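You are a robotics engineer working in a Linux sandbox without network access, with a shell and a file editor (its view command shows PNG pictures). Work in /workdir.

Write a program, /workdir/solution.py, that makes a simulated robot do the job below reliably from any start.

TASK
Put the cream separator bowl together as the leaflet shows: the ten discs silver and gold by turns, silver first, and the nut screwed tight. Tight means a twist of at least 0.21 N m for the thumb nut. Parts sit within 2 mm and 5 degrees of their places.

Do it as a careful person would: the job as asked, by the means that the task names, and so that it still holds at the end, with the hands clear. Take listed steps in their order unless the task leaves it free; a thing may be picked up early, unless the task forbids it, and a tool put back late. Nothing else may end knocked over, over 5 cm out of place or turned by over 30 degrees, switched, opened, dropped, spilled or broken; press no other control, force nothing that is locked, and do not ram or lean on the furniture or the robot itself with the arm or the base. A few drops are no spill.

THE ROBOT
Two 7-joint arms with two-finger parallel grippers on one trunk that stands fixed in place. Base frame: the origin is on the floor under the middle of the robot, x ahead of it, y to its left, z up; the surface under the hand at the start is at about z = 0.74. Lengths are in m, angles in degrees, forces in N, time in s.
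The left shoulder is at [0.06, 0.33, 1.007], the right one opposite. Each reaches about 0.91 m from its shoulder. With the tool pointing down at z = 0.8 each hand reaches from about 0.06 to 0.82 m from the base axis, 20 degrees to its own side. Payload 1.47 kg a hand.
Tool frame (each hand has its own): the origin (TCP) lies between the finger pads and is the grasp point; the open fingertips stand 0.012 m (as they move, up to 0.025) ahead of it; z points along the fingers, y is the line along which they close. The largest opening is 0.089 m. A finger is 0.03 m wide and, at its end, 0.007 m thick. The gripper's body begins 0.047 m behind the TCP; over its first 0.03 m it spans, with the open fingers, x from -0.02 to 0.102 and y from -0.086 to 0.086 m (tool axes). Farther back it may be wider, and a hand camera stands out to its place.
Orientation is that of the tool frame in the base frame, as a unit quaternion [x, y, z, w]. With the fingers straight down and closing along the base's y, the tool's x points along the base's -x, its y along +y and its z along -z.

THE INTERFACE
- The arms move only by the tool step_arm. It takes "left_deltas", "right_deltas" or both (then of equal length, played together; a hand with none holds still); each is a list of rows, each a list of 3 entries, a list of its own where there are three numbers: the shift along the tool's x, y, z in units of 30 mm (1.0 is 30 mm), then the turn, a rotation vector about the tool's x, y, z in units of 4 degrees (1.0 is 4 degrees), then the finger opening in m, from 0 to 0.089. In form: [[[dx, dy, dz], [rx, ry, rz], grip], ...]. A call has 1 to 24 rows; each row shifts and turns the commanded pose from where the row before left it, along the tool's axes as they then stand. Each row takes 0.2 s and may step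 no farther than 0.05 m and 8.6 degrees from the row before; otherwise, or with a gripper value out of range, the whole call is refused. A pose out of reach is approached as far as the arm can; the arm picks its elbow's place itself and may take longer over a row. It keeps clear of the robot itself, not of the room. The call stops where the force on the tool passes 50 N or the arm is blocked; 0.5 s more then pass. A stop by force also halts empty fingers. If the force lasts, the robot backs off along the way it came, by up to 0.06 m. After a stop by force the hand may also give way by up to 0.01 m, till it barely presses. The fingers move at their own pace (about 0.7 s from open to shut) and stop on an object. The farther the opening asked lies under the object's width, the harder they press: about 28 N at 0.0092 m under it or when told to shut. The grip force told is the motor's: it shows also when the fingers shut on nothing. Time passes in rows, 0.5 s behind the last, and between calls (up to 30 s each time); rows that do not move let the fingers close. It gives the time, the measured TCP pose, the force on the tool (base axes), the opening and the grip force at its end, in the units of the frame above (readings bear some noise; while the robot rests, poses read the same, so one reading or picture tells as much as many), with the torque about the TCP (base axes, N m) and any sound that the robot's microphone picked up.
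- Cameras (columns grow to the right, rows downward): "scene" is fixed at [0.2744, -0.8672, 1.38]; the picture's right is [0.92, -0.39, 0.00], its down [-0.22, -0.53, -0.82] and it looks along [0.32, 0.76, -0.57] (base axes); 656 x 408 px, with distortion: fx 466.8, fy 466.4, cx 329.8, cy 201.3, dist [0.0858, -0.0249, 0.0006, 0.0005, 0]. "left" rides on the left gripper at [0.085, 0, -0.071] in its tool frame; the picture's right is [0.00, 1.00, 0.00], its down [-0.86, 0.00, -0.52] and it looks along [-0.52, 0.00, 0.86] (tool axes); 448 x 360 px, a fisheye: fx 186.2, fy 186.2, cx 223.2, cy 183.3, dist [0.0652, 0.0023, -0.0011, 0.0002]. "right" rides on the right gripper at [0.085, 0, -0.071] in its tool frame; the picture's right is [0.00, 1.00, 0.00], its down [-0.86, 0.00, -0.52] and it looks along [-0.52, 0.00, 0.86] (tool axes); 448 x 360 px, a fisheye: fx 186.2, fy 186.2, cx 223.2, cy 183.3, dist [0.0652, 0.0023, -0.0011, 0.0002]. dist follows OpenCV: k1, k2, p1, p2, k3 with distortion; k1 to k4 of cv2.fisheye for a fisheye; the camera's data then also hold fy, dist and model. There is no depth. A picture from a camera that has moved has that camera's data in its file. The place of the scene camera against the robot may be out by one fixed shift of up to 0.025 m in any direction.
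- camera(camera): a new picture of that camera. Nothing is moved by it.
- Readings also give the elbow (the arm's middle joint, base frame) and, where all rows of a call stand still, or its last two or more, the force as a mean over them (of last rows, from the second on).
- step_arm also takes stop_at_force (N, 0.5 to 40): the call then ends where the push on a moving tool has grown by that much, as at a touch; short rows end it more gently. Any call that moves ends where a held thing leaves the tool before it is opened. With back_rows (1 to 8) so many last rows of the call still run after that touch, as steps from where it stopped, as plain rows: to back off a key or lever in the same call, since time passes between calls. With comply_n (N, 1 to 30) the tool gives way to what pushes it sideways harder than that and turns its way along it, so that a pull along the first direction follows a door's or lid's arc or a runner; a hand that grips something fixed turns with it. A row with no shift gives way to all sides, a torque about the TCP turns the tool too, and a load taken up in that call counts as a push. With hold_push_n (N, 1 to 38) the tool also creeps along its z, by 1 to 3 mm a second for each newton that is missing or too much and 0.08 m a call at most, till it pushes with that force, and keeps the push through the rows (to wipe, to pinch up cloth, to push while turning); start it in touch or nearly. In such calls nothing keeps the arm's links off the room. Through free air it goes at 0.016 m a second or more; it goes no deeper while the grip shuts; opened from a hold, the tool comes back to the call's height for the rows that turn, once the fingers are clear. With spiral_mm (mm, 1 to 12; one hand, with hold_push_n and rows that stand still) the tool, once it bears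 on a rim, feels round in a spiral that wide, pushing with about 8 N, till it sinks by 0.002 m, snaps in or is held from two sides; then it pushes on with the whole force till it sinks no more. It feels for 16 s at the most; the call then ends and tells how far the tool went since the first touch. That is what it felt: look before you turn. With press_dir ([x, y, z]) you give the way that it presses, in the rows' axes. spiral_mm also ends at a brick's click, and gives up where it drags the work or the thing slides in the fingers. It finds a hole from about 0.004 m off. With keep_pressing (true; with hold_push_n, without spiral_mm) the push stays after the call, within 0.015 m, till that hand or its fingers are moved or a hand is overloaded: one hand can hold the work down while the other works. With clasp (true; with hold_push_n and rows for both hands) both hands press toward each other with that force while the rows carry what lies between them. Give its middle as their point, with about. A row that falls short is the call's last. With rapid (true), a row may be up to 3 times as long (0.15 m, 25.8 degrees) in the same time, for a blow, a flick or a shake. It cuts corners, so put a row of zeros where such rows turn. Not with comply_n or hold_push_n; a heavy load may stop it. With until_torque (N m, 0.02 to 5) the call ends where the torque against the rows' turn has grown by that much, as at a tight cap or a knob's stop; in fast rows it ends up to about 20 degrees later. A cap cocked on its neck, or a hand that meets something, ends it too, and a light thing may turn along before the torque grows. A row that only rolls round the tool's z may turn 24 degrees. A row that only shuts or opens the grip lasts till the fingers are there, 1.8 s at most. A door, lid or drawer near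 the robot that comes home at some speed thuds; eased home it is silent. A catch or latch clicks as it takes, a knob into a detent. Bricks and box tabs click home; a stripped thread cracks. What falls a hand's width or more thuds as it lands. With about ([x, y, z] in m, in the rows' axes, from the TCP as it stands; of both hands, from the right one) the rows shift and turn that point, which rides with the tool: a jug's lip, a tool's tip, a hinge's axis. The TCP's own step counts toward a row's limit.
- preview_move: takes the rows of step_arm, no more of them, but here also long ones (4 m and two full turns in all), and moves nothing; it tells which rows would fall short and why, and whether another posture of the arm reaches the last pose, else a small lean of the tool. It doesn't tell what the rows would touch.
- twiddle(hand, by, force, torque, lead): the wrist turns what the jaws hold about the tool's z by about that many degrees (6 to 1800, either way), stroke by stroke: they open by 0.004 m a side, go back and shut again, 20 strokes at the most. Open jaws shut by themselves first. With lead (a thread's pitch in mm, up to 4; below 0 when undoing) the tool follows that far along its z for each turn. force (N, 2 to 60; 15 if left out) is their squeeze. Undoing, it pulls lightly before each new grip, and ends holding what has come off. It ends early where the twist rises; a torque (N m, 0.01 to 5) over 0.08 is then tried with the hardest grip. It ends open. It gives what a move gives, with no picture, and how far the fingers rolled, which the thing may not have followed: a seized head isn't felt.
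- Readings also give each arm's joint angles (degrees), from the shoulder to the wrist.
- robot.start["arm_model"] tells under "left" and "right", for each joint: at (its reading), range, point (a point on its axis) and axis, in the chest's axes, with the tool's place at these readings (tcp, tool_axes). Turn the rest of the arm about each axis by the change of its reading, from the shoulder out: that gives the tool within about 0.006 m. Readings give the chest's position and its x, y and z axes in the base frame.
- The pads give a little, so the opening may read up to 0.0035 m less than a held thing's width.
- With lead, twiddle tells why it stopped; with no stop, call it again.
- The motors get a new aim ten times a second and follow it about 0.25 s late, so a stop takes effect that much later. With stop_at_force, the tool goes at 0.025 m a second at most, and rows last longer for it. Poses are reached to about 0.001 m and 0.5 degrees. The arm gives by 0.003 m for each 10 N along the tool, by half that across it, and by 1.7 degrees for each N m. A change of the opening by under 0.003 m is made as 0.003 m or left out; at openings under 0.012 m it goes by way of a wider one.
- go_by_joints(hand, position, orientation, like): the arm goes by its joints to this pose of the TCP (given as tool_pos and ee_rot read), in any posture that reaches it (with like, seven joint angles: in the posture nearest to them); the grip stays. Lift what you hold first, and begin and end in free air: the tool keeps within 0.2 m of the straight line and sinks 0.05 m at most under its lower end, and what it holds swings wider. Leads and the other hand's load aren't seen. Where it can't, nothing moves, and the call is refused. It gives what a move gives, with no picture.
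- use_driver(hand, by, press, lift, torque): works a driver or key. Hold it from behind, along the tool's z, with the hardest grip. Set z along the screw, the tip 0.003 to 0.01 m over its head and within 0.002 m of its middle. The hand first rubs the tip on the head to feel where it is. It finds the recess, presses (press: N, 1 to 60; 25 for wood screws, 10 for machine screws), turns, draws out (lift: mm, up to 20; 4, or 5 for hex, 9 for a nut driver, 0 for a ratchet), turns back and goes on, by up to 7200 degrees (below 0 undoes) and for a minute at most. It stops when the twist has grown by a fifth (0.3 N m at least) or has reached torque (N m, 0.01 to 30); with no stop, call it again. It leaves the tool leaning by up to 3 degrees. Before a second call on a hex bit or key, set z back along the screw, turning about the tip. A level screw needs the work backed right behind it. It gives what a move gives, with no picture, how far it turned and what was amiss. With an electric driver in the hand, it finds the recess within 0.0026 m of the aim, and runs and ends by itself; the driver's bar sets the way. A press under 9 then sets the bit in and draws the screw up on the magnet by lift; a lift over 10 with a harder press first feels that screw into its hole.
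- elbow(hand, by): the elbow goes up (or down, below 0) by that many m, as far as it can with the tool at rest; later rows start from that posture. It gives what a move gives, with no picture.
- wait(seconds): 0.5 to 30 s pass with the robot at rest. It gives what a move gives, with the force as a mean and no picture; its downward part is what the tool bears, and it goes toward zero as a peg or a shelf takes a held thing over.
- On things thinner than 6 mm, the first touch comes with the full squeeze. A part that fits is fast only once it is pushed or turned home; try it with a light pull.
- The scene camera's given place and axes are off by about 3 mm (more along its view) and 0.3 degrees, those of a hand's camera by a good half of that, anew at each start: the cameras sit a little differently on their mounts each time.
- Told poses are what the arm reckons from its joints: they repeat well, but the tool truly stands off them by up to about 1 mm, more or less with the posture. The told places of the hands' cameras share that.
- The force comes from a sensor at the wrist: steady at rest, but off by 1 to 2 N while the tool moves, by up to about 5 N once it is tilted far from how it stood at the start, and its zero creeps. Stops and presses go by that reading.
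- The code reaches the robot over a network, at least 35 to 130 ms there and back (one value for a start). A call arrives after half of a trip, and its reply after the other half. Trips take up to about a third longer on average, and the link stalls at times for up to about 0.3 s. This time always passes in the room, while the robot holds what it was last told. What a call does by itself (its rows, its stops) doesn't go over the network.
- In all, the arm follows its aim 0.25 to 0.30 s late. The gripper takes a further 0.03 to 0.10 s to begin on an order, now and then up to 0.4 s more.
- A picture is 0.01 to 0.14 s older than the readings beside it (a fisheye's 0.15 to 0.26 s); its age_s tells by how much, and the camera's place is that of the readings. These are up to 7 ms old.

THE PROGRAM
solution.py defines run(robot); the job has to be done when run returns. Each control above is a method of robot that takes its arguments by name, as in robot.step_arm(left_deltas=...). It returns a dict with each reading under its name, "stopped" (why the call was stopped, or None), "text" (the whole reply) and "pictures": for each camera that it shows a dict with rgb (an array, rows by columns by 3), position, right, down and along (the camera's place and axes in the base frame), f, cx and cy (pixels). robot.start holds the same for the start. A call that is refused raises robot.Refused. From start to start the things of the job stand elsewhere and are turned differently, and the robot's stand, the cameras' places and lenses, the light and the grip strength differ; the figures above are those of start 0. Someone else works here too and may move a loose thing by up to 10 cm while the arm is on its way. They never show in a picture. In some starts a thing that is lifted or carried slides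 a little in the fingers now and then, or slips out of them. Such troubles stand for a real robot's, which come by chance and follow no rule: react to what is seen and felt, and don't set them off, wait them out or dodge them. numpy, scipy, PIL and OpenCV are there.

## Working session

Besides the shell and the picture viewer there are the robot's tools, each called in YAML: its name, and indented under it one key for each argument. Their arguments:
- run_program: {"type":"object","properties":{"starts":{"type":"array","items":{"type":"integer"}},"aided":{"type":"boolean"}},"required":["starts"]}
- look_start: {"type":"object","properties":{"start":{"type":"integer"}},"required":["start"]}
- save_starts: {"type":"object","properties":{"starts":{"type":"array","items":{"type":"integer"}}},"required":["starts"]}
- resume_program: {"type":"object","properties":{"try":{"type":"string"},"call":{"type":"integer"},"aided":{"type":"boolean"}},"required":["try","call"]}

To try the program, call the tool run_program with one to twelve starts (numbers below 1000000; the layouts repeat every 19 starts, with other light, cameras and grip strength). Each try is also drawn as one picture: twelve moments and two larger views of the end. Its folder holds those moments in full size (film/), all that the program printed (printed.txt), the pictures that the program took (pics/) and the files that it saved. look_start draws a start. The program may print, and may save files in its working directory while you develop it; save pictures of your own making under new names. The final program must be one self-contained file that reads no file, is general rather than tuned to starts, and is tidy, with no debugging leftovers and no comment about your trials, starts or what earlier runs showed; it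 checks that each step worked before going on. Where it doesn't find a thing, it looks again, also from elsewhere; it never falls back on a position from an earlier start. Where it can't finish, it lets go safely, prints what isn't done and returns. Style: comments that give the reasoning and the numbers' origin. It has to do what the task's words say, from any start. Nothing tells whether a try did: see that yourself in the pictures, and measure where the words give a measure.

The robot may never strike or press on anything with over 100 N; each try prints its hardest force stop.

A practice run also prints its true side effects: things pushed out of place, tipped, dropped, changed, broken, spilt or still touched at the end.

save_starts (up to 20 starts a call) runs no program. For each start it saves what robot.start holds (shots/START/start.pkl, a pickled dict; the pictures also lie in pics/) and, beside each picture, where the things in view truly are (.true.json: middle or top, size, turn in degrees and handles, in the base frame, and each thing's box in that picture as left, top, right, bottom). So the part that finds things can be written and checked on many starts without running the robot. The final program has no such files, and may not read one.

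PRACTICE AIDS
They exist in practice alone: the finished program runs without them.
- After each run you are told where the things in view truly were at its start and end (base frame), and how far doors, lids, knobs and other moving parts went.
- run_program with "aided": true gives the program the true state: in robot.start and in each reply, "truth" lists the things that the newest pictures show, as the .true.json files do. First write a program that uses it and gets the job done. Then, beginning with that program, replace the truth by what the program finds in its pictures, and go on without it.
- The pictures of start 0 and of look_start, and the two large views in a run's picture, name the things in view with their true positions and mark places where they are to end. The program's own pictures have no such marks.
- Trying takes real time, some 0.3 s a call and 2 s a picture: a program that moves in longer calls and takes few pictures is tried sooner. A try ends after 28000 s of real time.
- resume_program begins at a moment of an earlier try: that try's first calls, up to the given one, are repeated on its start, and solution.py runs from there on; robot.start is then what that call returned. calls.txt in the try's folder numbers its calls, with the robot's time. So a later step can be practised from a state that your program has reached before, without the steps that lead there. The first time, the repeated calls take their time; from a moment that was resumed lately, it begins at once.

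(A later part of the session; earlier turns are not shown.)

View /workdir/v/a.png

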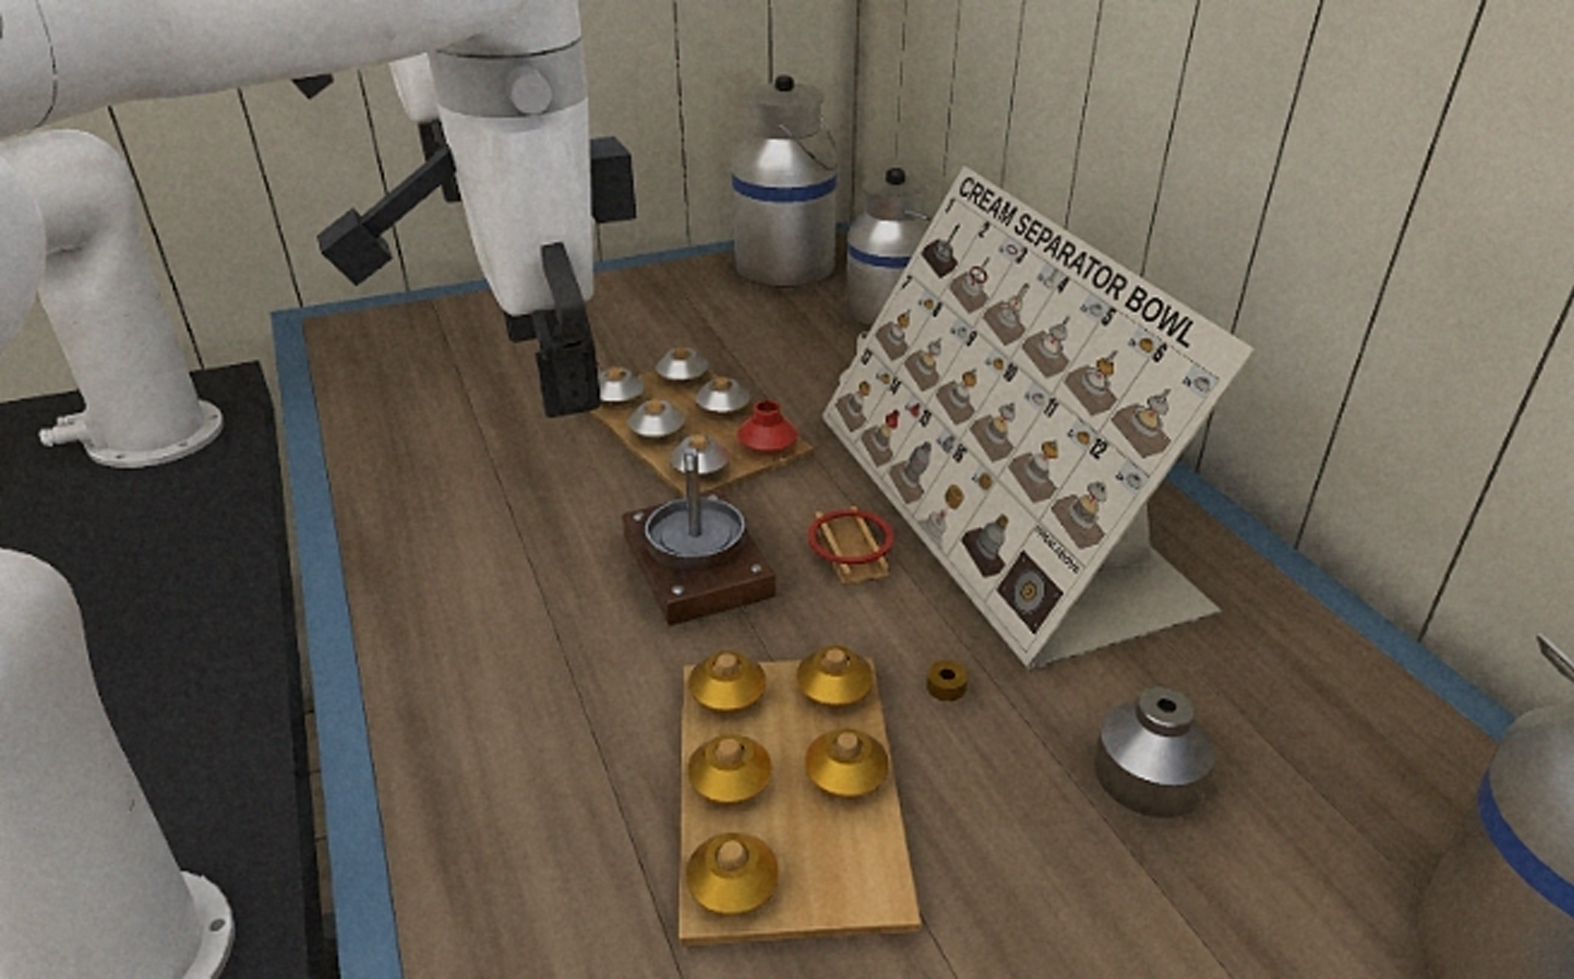

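View /workdir/v/b.png

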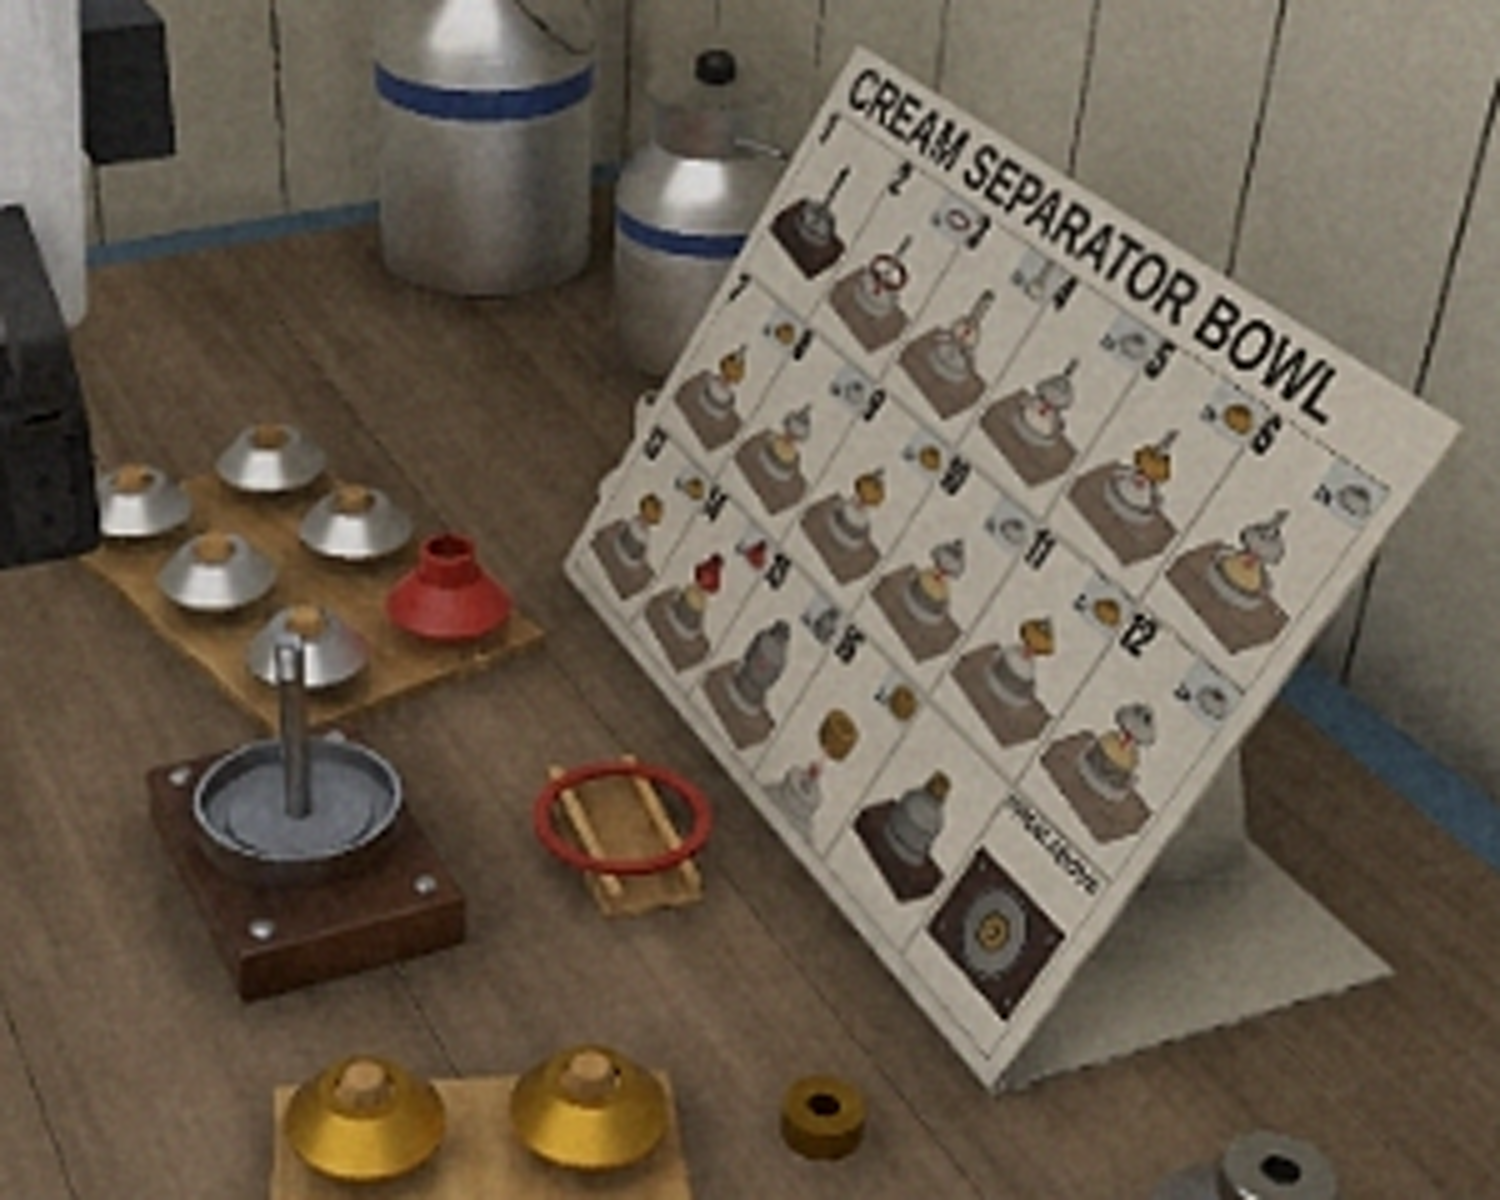

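View /workdir/v/m0.png

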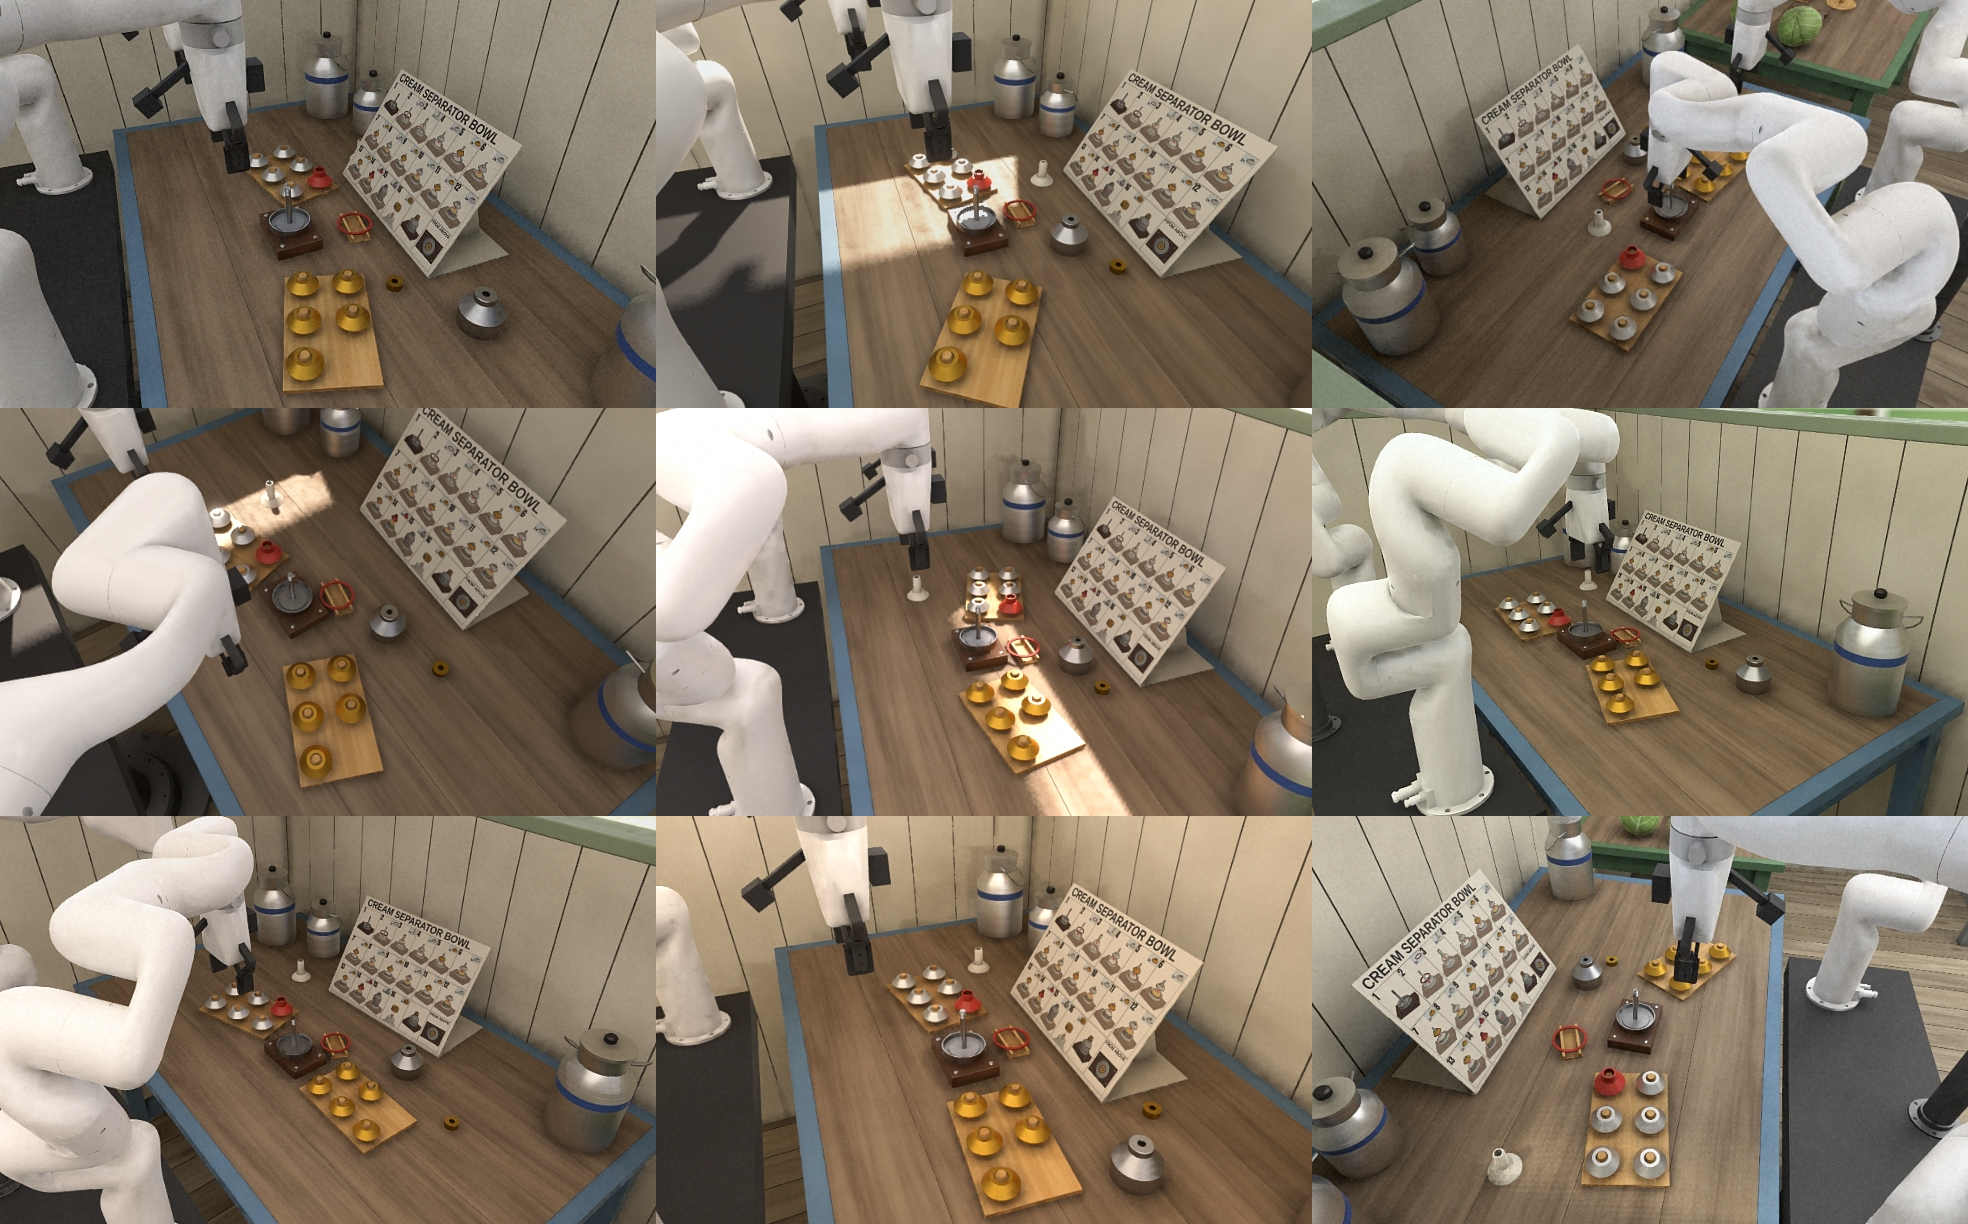

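View /workdir/v/m9.png

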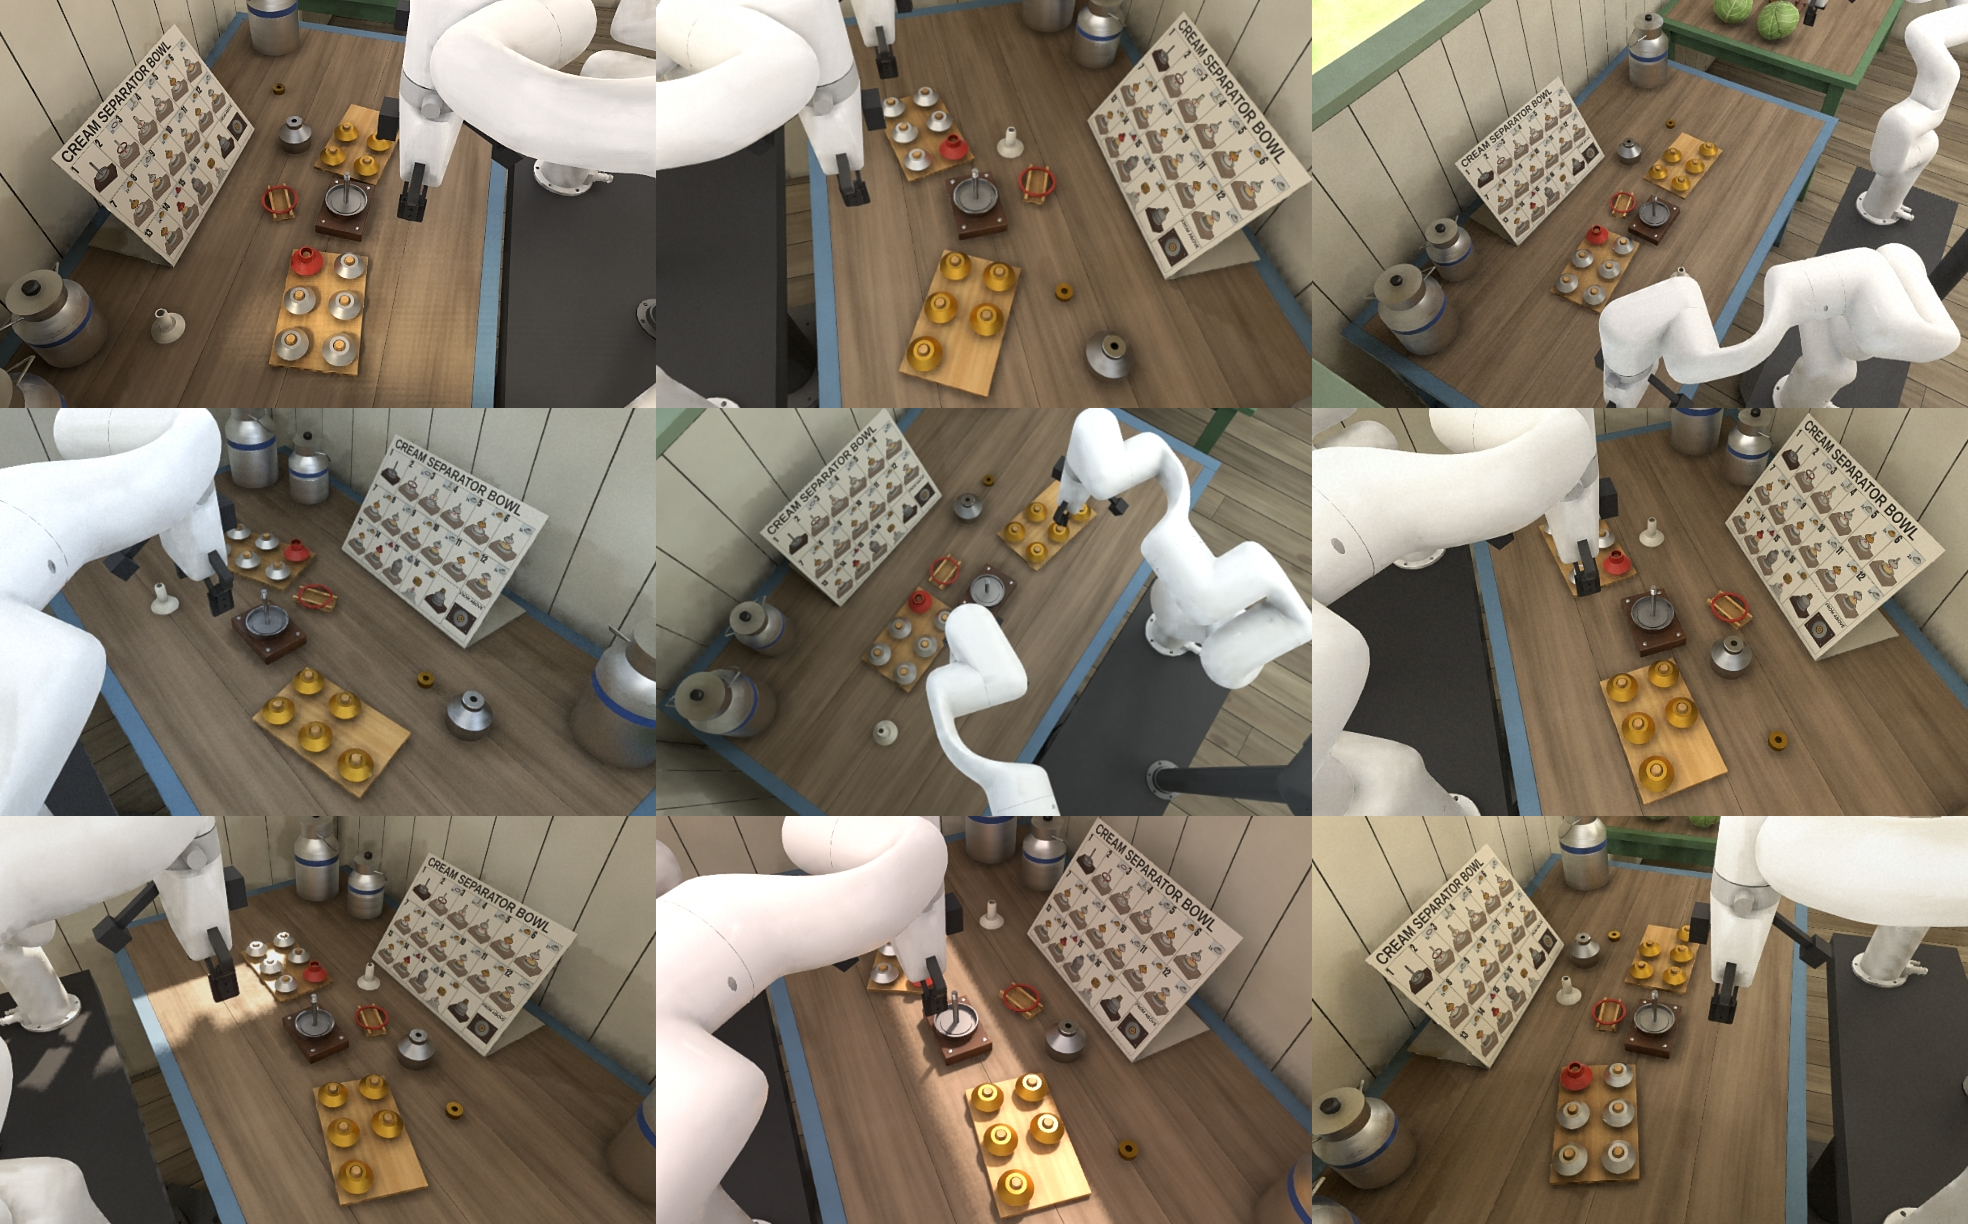

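```bash
cd /workdir; python3 - <<'E'
import cv2,numpy as np,json,pickle
for s in range(19):
    th={}
    for c in ('scene','left','right'):
        for t in json.load(open(f'shots/{s}/pics/000_{c}.true.json'))['things']:
            th[(t['name'],tuple(t['centre']))]=t
    d=pickle.load(open(f'shots/{s}/start.pkl','rb'))
    print('---',s,d['left_tool_pos'],d['right_tool_pos'],d['left_ee_rot'],d['right_ee_rot'],d['chest position'],d['chest axes'][0], d['left_joint angles'],d['right_joint angles'], d['pictures']['left']['f'],d['pictures']['right']['f'])
    for (n,c),t in sorted(th.items()):
        if n in('silver disc','gold disc'): continue
        print('   ',n,c,t['size'],t['yaw'],t['foot_top_z'])
    print('    S',[c[:2] for (n,c) in th if n=='silver disc'])
    print('    G',[c[:2] for (n,c) in th if n=='gold disc'])
for k in (0,10):
    ims=[np.hstack([cv2.imread(f'shots/{i}/pics/000_{c}.png') for c in ('right','left')]) for i in range(k,min(19,k+10))]
    while len(ims)<10: ims.append(ims[0]*0)
    cv2.imwrite(f'v/h{k}.png',np.vstack([np.hstack(ims[j*2:j*2+2]) for j in range(5)]))
E
```

```text
--- 0 [0.3787, 0.0998, 1.0649] [0.3755, -0.2695, 1.071] [-0.001, 1.0, 0.0, 0.0] [0.0, 1.0, 0.0, 0.0] [0.0, 0.0001, 1.0069] [1.0, 0.0004, 0.0] [50.8, -17.2, -12.8, 117.9, -3.8, 78.9, -140.6] [72.5, -46.1, -40.5, 126.4, -27.9, 91.7, -139.1] 186.2 186.2
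    bowl hood (0.737, -0.457, 0.775) [0.078, 0.078, 0.071] 84.0 [0.74, 0.811]
    disc carrier (0.801, 0.147, 0.769) [0.06, 0.06, 0.059] 79.0 [0.74, 0.799]
    necked disc (0.642, 0.054, 0.777) [0.064, 0.064, 0.033] -77.0 [0.761, 0.794]
    peg board (0.488, -0.367, 0.763) [0.242, 0.154, 0.046] -109.0 [0.74, 0.786]
    rubber ring (0.648, -0.135, 0.757) [0.078, 0.078, 0.003] -98.0 [0.756, 0.759]
    thumb nut (0.644, -0.323, 0.747) [0.032, 0.032, 0.014] 18.0 [0.74, 0.754]
    S [(0.522, 0.203), (0.541, 0.12), (0.56, 0.036), (0.604, 0.222), (0.623, 0.138)]
    G [(0.477, -0.272), (0.448, -0.353), (0.42, -0.434), (0.556, -0.299), (0.528, -0.38)]
--- 1 [0.3822, 0.0863, 1.1126] [0.435, -0.2508, 1.1045] [0.0, 1.0, 0.0, 0.0] [0.0, 1.0, 0.001, 0.0] [0.0001, -0.0, 1.007] [1.0, 0.0004, 0.0] [42.2, -13.9, -4.3, 107.5, -1.1, 86.3, -141.9] [92.5, -42.2, -53.1, 110.3, -32.7, 96.9, -136.6] 186.2 186.2
    bowl hood (0.733, -0.154, 0.775) [0.078, 0.078, 0.071] -113.0 [0.74, 0.811]
    disc carrier (0.792, 0.095, 0.769) [0.06, 0.06, 0.059] -113.0 [0.74, 0.799]
    necked disc (0.621, 0.113, 0.777) [0.064, 0.064, 0.033] -76.0 [0.761, 0.794]
    peg board (0.493, -0.312, 0.763) [0.242, 0.154, 0.046] -124.0 [0.74, 0.786]
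    rubber ring (0.675, -0.026, 0.757) [0.078, 0.078, 0.003] -91.0 [0.756, 0.759]
    thumb nut (0.791, -0.254, 0.747) [0.032, 0.032, 0.014] -163.0 [0.74, 0.754]
    S [(0.499, 0.26), (0.519, 0.177), (0.54, 0.093), (0.581, 0.28), (0.601, 0.196)]
    G [(0.507, -0.217), (0.458, -0.288), (0.41, -0.359), (0.576, -0.264), (0.528, -0.335)]
--- 2 [0.4286, 0.1749, 1.0338] [0.4444, -0.2206, 1.0646] [0.0, 1.0, 0.0, 0.0] [0.0, 1.0, 0.0, 0.001] [-0.0002, -0.0001, 1.007] [1.0, 0.0004, 0.0] [39.3, -15.8, -14.5, 121.7, -4.1, 73.7, -153.5] [98.6, -42.7, -58.2, 114.5, -35.3, 91.1, -132.2] 186.2 186.2
    bowl hood (0.715, -0.161, 0.775) [0.078, 0.078, 0.071] -82.0 [0.74, 0.811]
    disc carrier (0.646, 0.126, 0.769) [0.06, 0.06, 0.059] 6.0 [0.74, 0.799]
    necked disc (0.511, 0.183, 0.777) [0.064, 0.064, 0.033] -90.0 [0.761, 0.794]
    peg board (0.47, 0.269, 0.763) [0.242, 0.154, 0.046] -90.0 [0.74, 0.786]
    rubber ring (0.68, -0.005, 0.757) [0.078, 0.078, 0.003] -104.0 [0.756, 0.759]
    thumb nut (0.747, -0.285, 0.747) [0.032, 0.032, 0.014] 51.0 [0.74, 0.754]
    S [(0.428, 0.355), (0.428, 0.269), (0.427, 0.183), (0.512, 0.355), (0.512, 0.269)]
    G [(0.479, -0.137), (0.466, -0.222), (0.454, -0.307), (0.562, -0.15), (0.549, -0.235)]
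--- 3 [0.4385, 0.1475, 1.0562] [0.4092, -0.2154, 1.0421] [0.001, 1.0, 0.001, 0.001] [-0.001, 1.0, -0.001, 0.0] [0.0, 0.0, 1.0071] [1.0, 0.0004, 0.0] [82.4, -18.7, -48.6, 114.1, -14.3, 78.8, -142.0] [78.9, -35.1, -46.6, 124.7, -25.0, 82.1, -138.3] 186.2 186.2
    bowl hood (0.75, -0.211, 0.775) [0.078, 0.078, 0.071] 62.0 [0.74, 0.811]
    disc carrier (0.737, 0.27, 0.769) [0.06, 0.06, 0.059] 10.0 [0.74, 0.799]
    necked disc (0.633, 0.102, 0.777) [0.064, 0.064, 0.033] -73.0 [0.761, 0.794]
    peg board (0.536, -0.308, 0.763) [0.242, 0.154, 0.046] -112.0 [0.74, 0.786]
    rubber ring (0.704, -0.086, 0.757) [0.078, 0.078, 0.003] -100.0 [0.756, 0.759]
    thumb nut (0.782, -0.353, 0.747) [0.032, 0.032, 0.014] -43.0 [0.74, 0.754]
    S [(0.503, 0.243), (0.528, 0.16), (0.552, 0.078), (0.584, 0.266), (0.608, 0.184)]
    G [(0.53, -0.212), (0.497, -0.292), (0.464, -0.371), (0.608, -0.244), (0.575, -0.324)]
--- 4 [0.4162, 0.2022, 1.0499] [0.3474, -0.1821, 1.1188] [0.0, 1.0, 0.0, 0.0] [0.001, 1.0, -0.002, 0.0] [0.0, 0.0002, 1.0068] [1.0, 0.0, 0.0] [38.2, -20.4, -15.6, 122.9, -5.5, 76.9, -155.1] [63.1, -32.8, -24.4, 118.5, -13.1, 91.9, -138.0] 186.2 186.2
    bowl hood (0.707, -0.117, 0.775) [0.078, 0.078, 0.071] -5.0 [0.74, 0.811]
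    disc carrier (0.423, 0.296, 0.769) [0.06, 0.06, 0.059] -131.0 [0.74, 0.799]
    necked disc (0.636, 0.131, 0.777) [0.064, 0.064, 0.033] -108.0 [0.761, 0.794]
    peg board (0.622, 0.226, 0.763) [0.242, 0.154, 0.046] -108.0 [0.74, 0.786]
    rubber ring (0.608, -0.039, 0.757) [0.078, 0.078, 0.003] -87.0 [0.756, 0.759]
    thumb nut (0.723, -0.214, 0.747) [0.032, 0.032, 0.014] 5.0 [0.74, 0.754]
    S [(0.608, 0.32), (0.582, 0.238), (0.556, 0.156), (0.688, 0.295), (0.662, 0.213)]
    G [(0.463, -0.169), (0.479, -0.254), (0.495, -0.338), (0.545, -0.154), (0.561, -0.238)]
--- 5 [0.4175, 0.1999, 1.0518] [0.4237, -0.187, 1.0415] [0.0, 1.0, 0.0, 0.0] [0.0, 1.0, 0.0, 0.001] [-0.0, 0.0001, 1.007] [1.0, 0.0004, 0.0] [38.5, -20.0, -15.5, 122.3, -5.4, 77.1, -155.0] [82.7, -29.3, -49.3, 121.3, -22.2, 79.6, -138.4] 186.2 186.2
    bowl hood (0.713, -0.397, 0.775) [0.078, 0.078, 0.071] 68.0 [0.74, 0.811]
    disc carrier (0.724, 0.349, 0.769) [0.06, 0.06, 0.059] 103.0 [0.74, 0.799]
    necked disc (0.502, 0.132, 0.777) [0.064, 0.064, 0.033] -95.0 [0.761, 0.794]
    peg board (0.477, -0.246, 0.763) [0.242, 0.154, 0.046] -110.0 [0.74, 0.786]
    rubber ring (0.606, -0.041, 0.757) [0.078, 0.078, 0.003] -94.0 [0.756, 0.759]
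    thumb nut (0.697, -0.278, 0.747) [0.032, 0.032, 0.014] -9.0 [0.74, 0.754]
    S [(0.434, 0.311), (0.426, 0.225), (0.418, 0.14), (0.517, 0.303), (0.51, 0.218)]
    G [(0.466, -0.15), (0.437, -0.231), (0.408, -0.312), (0.545, -0.179), (0.516, -0.26)]
--- 6 [0.3704, 0.1261, 1.0966] [0.3633, -0.1473, 1.1097] [0.0, 1.0, 0.0, -0.001] [0.001, 1.0, 0.0, 0.001] [0.0001, -0.0001, 1.007] [1.0, 0.0, 0.0] [53.3, -21.3, -16.0, 115.9, -5.7, 84.7, -141.1] [56.8, -25.2, -19.4, 116.2, -8.2, 87.7, -140.5] 186.2 186.2
    bowl hood (0.75, -0.259, 0.775) [0.078, 0.078, 0.071] -163.0 [0.74, 0.811]
    disc carrier (0.803, 0.261, 0.769) [0.06, 0.06, 0.059] 6.0 [0.74, 0.799]
    necked disc (0.639, 0.125, 0.777) [0.064, 0.064, 0.033] -72.0 [0.761, 0.794]
    peg board (0.572, 0.194, 0.763) [0.242, 0.154, 0.046] -72.0 [0.74, 0.786]
    rubber ring (0.667, -0.082, 0.757) [0.078, 0.078, 0.003] -114.0 [0.756, 0.759]
    thumb nut (0.699, -0.451, 0.747) [0.032, 0.032, 0.014] 10.0 [0.74, 0.754]
    S [(0.506, 0.263), (0.532, 0.182), (0.559, 0.1), (0.586, 0.289), (0.612, 0.207)]
    G [(0.532, -0.19), (0.53, -0.276), (0.527, -0.362), (0.616, -0.193), (0.614, -0.279)]
--- 7 [0.3674, 0.1348, 1.1417] [0.3612, -0.1513, 1.102] [0.0, 1.0, 0.002, -0.001] [0.0, 1.0, -0.001, 0.0] [0.0001, 0.0002, 1.0068] [1.0, 0.0004, 0.0] [53.5, -21.0, -16.0, 108.1, -5.8, 92.3, -141.6] [57.2, -26.3, -19.9, 118.1, -8.7, 86.9, -140.4] 186.2 186.2
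    bowl hood (0.712, -0.364, 0.775) [0.078, 0.078, 0.071] 158.0 [0.74, 0.811]
    disc carrier (0.735, 0.367, 0.769) [0.06, 0.06, 0.059] 149.0 [0.74, 0.799]
    necked disc (0.632, 0.171, 0.777) [0.064, 0.064, 0.033] -80.0 [0.761, 0.794]
    peg board (0.553, -0.236, 0.763) [0.242, 0.154, 0.046] -95.0 [0.74, 0.786]
    rubber ring (0.673, 0.016, 0.757) [0.078, 0.078, 0.003] -91.0 [0.756, 0.759]
    thumb nut (0.822, -0.263, 0.747) [0.032, 0.032, 0.014] -108.0 [0.74, 0.754]
    S [(0.519, 0.326), (0.534, 0.241), (0.549, 0.157), (0.602, 0.341), (0.617, 0.256)]
    G [(0.519, -0.147), (0.511, -0.232), (0.504, -0.318), (0.602, -0.154), (0.595, -0.24)]
--- 8 [0.381, 0.0894, 1.126] [0.3929, -0.245, 1.0682] [0.0, 1.0, 0.0, 0.0] [-0.001, 1.0, -0.001, 0.001] [0.0002, 0.0, 1.0071] [1.0, 0.0004, 0.0] [38.1, -13.8, -1.1, 105.2, -0.3, 88.6, -142.9] [75.5, -40.8, -42.7, 124.0, -26.5, 88.5, -138.8] 186.2 186.2
    bowl hood (0.673, -0.241, 0.775) [0.078, 0.078, 0.071] -73.0 [0.74, 0.811]
    disc carrier (0.657, 0.285, 0.769) [0.06, 0.06, 0.059] 118.0 [0.74, 0.799]
    necked disc (0.523, 0.076, 0.777) [0.064, 0.064, 0.033] -78.0 [0.761, 0.794]
    peg board (0.428, -0.358, 0.763) [0.242, 0.154, 0.046] -118.0 [0.74, 0.786]
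    rubber ring (0.645, -0.023, 0.757) [0.078, 0.078, 0.003] -65.0 [0.756, 0.759]
    thumb nut (0.632, -0.327, 0.747) [0.032, 0.032, 0.014] 95.0 [0.74, 0.754]
    S [(0.405, 0.228), (0.423, 0.144), (0.44, 0.059), (0.488, 0.245), (0.505, 0.161)]
    G [(0.432, -0.262), (0.391, -0.338), (0.35, -0.414), (0.506, -0.302), (0.465, -0.378)]
--- 9 [0.3713, 0.1261, 1.1219] [0.4065, -0.222, 1.0453] [0.001, 1.0, -0.002, 0.0] [0.002, 1.0, -0.001, 0.0] [-0.0001, 0.0001, 1.007] [1.0, 0.0004, 0.0] [43.0, -19.8, -7.8, 111.1, -2.4, 88.4, -144.4] [77.9, -36.2, -45.9, 124.9, -25.3, 82.9, -138.3] 186.2 186.2
    bowl hood (0.68, -0.28, 0.775) [0.078, 0.078, 0.071] -93.0 [0.74, 0.811]
    disc carrier (0.76, 0.244, 0.769) [0.06, 0.06, 0.059] 161.0 [0.74, 0.799]
    necked disc (0.552, 0.056, 0.777) [0.064, 0.064, 0.033] -83.0 [0.761, 0.794]
    peg board (0.521, -0.316, 0.763) [0.242, 0.154, 0.046] -98.0 [0.74, 0.786]
    rubber ring (0.655, -0.085, 0.757) [0.078, 0.078, 0.003] -62.0 [0.756, 0.759]
    thumb nut (0.781, -0.458, 0.747) [0.032, 0.032, 0.014] 108.0 [0.74, 0.754]
    S [(0.446, 0.216), (0.457, 0.13), (0.468, 0.045), (0.529, 0.227), (0.54, 0.141)]
    G [(0.492, -0.225), (0.48, -0.31), (0.467, -0.395), (0.575, -0.237), (0.563, -0.322)]
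--- 10 [0.4374, 0.1511, 1.0395] [0.3689, -0.1325, 1.085] [0.0, 1.0, 0.001, 0.0] [0.0, 1.0, 0.0, -0.001] [-0.0002, -0.0001, 1.0066] [1.0, 0.0004, 0.0] [35.6, -12.0, -9.2, 117.6, -2.0, 74.3, -152.9] [56.8, -23.1, -19.2, 118.8, -7.5, 83.3, -140.1] 186.2 186.2
    bowl hood (0.708, -0.357, 0.775) [0.078, 0.078, 0.071] 83.0 [0.74, 0.811]
    disc carrier (0.672, 0.144, 0.769) [0.06, 0.06, 0.059] 43.0 [0.74, 0.799]
    necked disc (0.545, 0.153, 0.777) [0.064, 0.064, 0.033] -79.0 [0.761, 0.794]
    peg board (0.487, 0.229, 0.763) [0.242, 0.154, 0.046] -79.0 [0.74, 0.786]
    rubber ring (0.698, 0.026, 0.757) [0.078, 0.078, 0.003] -113.0 [0.756, 0.759]
    thumb nut (0.676, -0.225, 0.747) [0.032, 0.032, 0.014] -123.0 [0.74, 0.754]
    S [(0.429, 0.305), (0.446, 0.221), (0.462, 0.137), (0.511, 0.322), (0.528, 0.237)]
    G [(0.492, -0.133), (0.45, -0.209), (0.409, -0.284), (0.565, -0.174), (0.524, -0.249)]
--- 11 [0.3358, 0.6204, 1.1164] [0.4584, -0.6582, 1.0832] [0.0, 1.0, 0.0, 0.0] [0.0, 1.0, 0.0, 0.0] [-0.0, -0.0001, 1.0069] [1.0, 0.0004, 0.0] [-28.1, -14.9, -15.3, 107.3, -3.9, 87.1, 137.2] [-27.4, 7.9, -13.3, 88.5, 1.8, 83.8, 139.2] 186.2 186.2
    bowl hood (0.812, -0.14, 0.775) [0.078, 0.078, 0.071] 179.0 [0.74, 0.811]
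    disc carrier (0.451, 0.187, 0.769) [0.06, 0.06, 0.059] 108.0 [0.74, 0.799]
    necked disc (0.722, 0.186, 0.777) [0.064, 0.064, 0.033] -85.0 [0.761, 0.794]
    rubber ring (0.723, 0.044, 0.757) [0.078, 0.078, 0.003] -75.0 [0.756, 0.759]
    thumb nut (0.765, -0.335, 0.747) [0.032, 0.032, 0.014] -116.0 [0.74, 0.754]
    S [(0.623, 0.349), (0.63, 0.264), (0.638, 0.178), (0.706, 0.357), (0.714, 0.271)]
    G [(0.604, -0.106), (0.6, -0.192), (0.595, -0.278), (0.688, -0.111), (0.683, -0.197)]
--- 12 [0.5052, 0.0863, 1.0718] [0.3882, -0.2524, 1.0767] [-0.001, 1.0, 0.0, 0.0] [-0.001, 1.0, 0.002, 0.0] [0.0, 0.0, 1.0071] [1.0, 0.0004, 0.0] [5.9, 6.3, 24.5, 92.8, -2.6, 81.5, -149.3] [73.7, -41.6, -41.3, 123.4, -25.9, 90.1, -139.7] 186.2 186.2
    bowl hood (0.723, -0.503, 0.775) [0.078, 0.078, 0.071] -129.0 [0.74, 0.811]
    disc carrier (0.427, 0.121, 0.769) [0.06, 0.06, 0.059] 36.0 [0.74, 0.799]
    necked disc (0.756, 0.075, 0.777) [0.064, 0.064, 0.033] -66.0 [0.761, 0.794]
    peg board (0.522, -0.362, 0.763) [0.242, 0.154, 0.046] -76.0 [0.74, 0.786]
    rubber ring (0.701, -0.076, 0.757) [0.078, 0.078, 0.003] -61.0 [0.756, 0.759]
    thumb nut (0.731, -0.393, 0.747) [0.032, 0.032, 0.014] 13.0 [0.74, 0.754]
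    S [(0.61, 0.199), (0.645, 0.12), (0.679, 0.042), (0.687, 0.233), (0.722, 0.154)]
    G [(0.461, -0.288), (0.481, -0.372), (0.502, -0.455), (0.543, -0.268), (0.563, -0.352)]
--- 13 [0.3844, 0.0761, 1.1029] [0.414, -0.3372, 1.0649] [-0.001, 1.0, 0.0, 0.0] [-0.002, 1.0, -0.001, 0.001] [0.0001, 0.0002, 1.0072] [1.0, 0.0004, 0.0] [46.6, -12.6, -7.4, 107.8, -1.6, 84.7, -140.4] [-64.9, -40.0, 45.3, 122.9, 27.2, 87.8, 151.6] 186.2 186.2
    bowl hood (0.694, -0.326, 0.775) [0.078, 0.078, 0.071] -48.0 [0.74, 0.811]
    disc carrier (0.52, 0.29, 0.769) [0.06, 0.06, 0.059] -151.0 [0.74, 0.799]
    necked disc (0.644, -0.03, 0.777) [0.064, 0.064, 0.033] -91.0 [0.761, 0.794]
    peg board (0.489, -0.413, 0.763) [0.242, 0.154, 0.046] -102.0 [0.74, 0.786]
    rubber ring (0.642, -0.14, 0.757) [0.078, 0.078, 0.003] -92.0 [0.756, 0.759]
    thumb nut (0.699, -0.435, 0.747) [0.032, 0.032, 0.014] 21.0 [0.74, 0.754]
    S [(0.564, 0.144), (0.562, 0.058), (0.56, -0.028), (0.648, 0.142), (0.646, 0.056)]
    G [(0.465, -0.321), (0.447, -0.405), (0.43, -0.489), (0.547, -0.337), (0.53, -0.422)]
--- 14 [0.3709, 0.1253, 1.1353] [0.3633, -0.1463, 1.0882] [0.0, 1.0, 0.0, 0.0] [-0.001, 1.0, 0.0, 0.0] [0.0002, -0.0001, 1.0069] [1.0, 0.0004, 0.0] [52.7, -19.8, -15.0, 108.3, -5.1, 90.9, -141.6] [58.8, -26.1, -21.2, 120.1, -9.2, 84.5, -139.6] 186.2 186.2
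    bowl hood (0.625, -0.185, 0.775) [0.078, 0.078, 0.071] -106.0 [0.74, 0.811]
    disc carrier (0.594, 0.197, 0.769) [0.06, 0.06, 0.059] 146.0 [0.74, 0.799]
    necked disc (0.484, 0.123, 0.777) [0.064, 0.064, 0.033] -83.0 [0.761, 0.794]
    peg board (0.449, -0.267, 0.763) [0.242, 0.154, 0.046] -88.0 [0.74, 0.786]
    rubber ring (0.678, -0.069, 0.757) [0.078, 0.078, 0.003] -68.0 [0.756, 0.759]
    thumb nut (0.636, -0.363, 0.747) [0.032, 0.032, 0.014] -91.0 [0.74, 0.754]
    S [(0.38, 0.284), (0.39, 0.198), (0.401, 0.113), (0.463, 0.294), (0.474, 0.209)]
    G [(0.403, -0.183), (0.407, -0.269), (0.411, -0.355), (0.487, -0.18), (0.491, -0.266)]
--- 15 [0.3781, 0.5734, 1.0685] [0.3306, -0.2087, 1.1353] [-0.001, 1.0, 0.0, 0.001] [-0.001, 1.0, -0.001, -0.001] [-0.0001, 0.0, 1.0068] [1.0, 0.0004, 0.0] [-41.0, -15.3, 3.1, 116.2, 0.8, 79.1, 141.9] [64.2, -38.1, -24.7, 118.4, -15.0, 97.0, -137.6] 186.2 186.2
    bowl hood (0.718, -0.214, 0.775) [0.078, 0.078, 0.071] -49.0 [0.74, 0.811]
    disc carrier (0.774, 0.048, 0.769) [0.06, 0.06, 0.059] 178.0 [0.74, 0.799]
    necked disc (0.657, 0.127, 0.777) [0.064, 0.064, 0.033] -88.0 [0.761, 0.794]
    peg board (0.518, -0.32, 0.763) [0.242, 0.154, 0.046] -108.0 [0.74, 0.786]
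    rubber ring (0.697, -0.077, 0.757) [0.078, 0.078, 0.003] -107.0 [0.756, 0.759]
    thumb nut (0.695, -0.366, 0.747) [0.032, 0.032, 0.014] 40.0 [0.74, 0.754]
    S [(0.569, 0.296), (0.571, 0.21), (0.573, 0.124), (0.653, 0.299), (0.655, 0.213)]
    G [(0.504, -0.225), (0.478, -0.307), (0.452, -0.389), (0.584, -0.251), (0.558, -0.333)]
--- 16 [0.4435, 0.1318, 1.0342] [0.4164, -0.2014, 1.0802] [0.0, 1.0, 0.001, -0.002] [-0.001, 1.0, 0.0, 0.0] [0.0001, -0.0001, 1.007] [1.0, 0.0004, 0.0] [52.5, -9.8, -23.1, 115.5, -4.0, 73.7, -149.3] [80.4, -31.2, -45.6, 116.8, -21.8, 86.4, -139.4] 186.2 186.2
    bowl hood (0.695, -0.169, 0.775) [0.078, 0.078, 0.071] 124.0 [0.74, 0.811]
    disc carrier (0.718, 0.245, 0.769) [0.06, 0.06, 0.059] -152.0 [0.74, 0.799]
    necked disc (0.493, 0.113, 0.777) [0.064, 0.064, 0.033] -117.0 [0.761, 0.794]
    peg board (0.495, 0.208, 0.763) [0.242, 0.154, 0.046] -117.0 [0.74, 0.786]
    rubber ring (0.667, -0.027, 0.757) [0.078, 0.078, 0.003] -72.0 [0.756, 0.759]
    thumb nut (0.685, -0.408, 0.747) [0.032, 0.032, 0.014] -39.0 [0.74, 0.754]
    S [(0.498, 0.304), (0.458, 0.228), (0.419, 0.151), (0.572, 0.266), (0.533, 0.189)]
    G [(0.502, -0.227), (0.489, -0.312), (0.477, -0.397), (0.585, -0.239), (0.572, -0.324)]
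--- 17 [0.4228, 0.1879, 1.0845] [0.3671, -0.1369, 1.133] [0.0, 1.0, 0.0, 0.0] [0.0, 1.0, 0.0, 0.0] [0.0002, -0.0, 1.0069] [1.0, 0.0004, 0.0] [57.6, -20.2, -29.7, 114.9, -10.0, 83.0, -149.3] [57.9, -22.5, -19.5, 110.3, -7.3, 91.0, -140.3] 186.2 186.2
    bowl hood (0.791, -0.2, 0.775) [0.078, 0.078, 0.071] 93.0 [0.74, 0.811]
    disc carrier (0.785, -0.059, 0.769) [0.06, 0.06, 0.059] 72.0 [0.74, 0.799]
    necked disc (0.681, 0.171, 0.777) [0.064, 0.064, 0.033] -74.0 [0.761, 0.794]
    peg board (0.616, 0.242, 0.763) [0.242, 0.154, 0.046] -74.0 [0.74, 0.786]
    rubber ring (0.671, -0.018, 0.757) [0.078, 0.078, 0.003] -84.0 [0.756, 0.759]
    thumb nut (0.741, -0.301, 0.747) [0.032, 0.032, 0.014] 90.0 [0.74, 0.754]
    S [(0.552, 0.313), (0.576, 0.23), (0.6, 0.148), (0.632, 0.336), (0.656, 0.254)]
    G [(0.547, -0.165), (0.546, -0.251), (0.545, -0.337), (0.631, -0.166), (0.63, -0.252)]
--- 18 [0.3653, 0.1407, 1.1189] [0.3676, -0.1368, 1.1239] [-0.001, 1.0, 0.001, -0.001] [0.0, 1.0, 0.0, 0.0] [-0.0001, 0.0002, 1.007] [1.0, 0.0004, 0.0] [62.5, -24.4, -23.1, 113.4, -9.4, 89.4, -138.6] [57.7, -22.9, -19.5, 112.1, -7.5, 89.6, -140.3] 186.2 186.2
    bowl hood (0.671, -0.161, 0.775) [0.078, 0.078, 0.071] -90.0 [0.74, 0.811]
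    disc carrier (0.416, 0.219, 0.769) [0.06, 0.06, 0.059] -74.0 [0.74, 0.799]
    necked disc (0.656, 0.167, 0.777) [0.064, 0.064, 0.033] -95.0 [0.761, 0.794]
    peg board (0.513, -0.22, 0.763) [0.242, 0.154, 0.046] -103.0 [0.74, 0.786]
    rubber ring (0.686, 0.042, 0.757) [0.078, 0.078, 0.003] -80.0 [0.756, 0.759]
    thumb nut (0.738, -0.35, 0.747) [0.032, 0.032, 0.014] 158.0 [0.74, 0.754]
    S [(0.586, 0.345), (0.579, 0.259), (0.573, 0.174), (0.67, 0.338), (0.663, 0.253)]
    G [(0.492, -0.126), (0.472, -0.21), (0.452, -0.294), (0.574, -0.146), (0.554, -0.23)]
```

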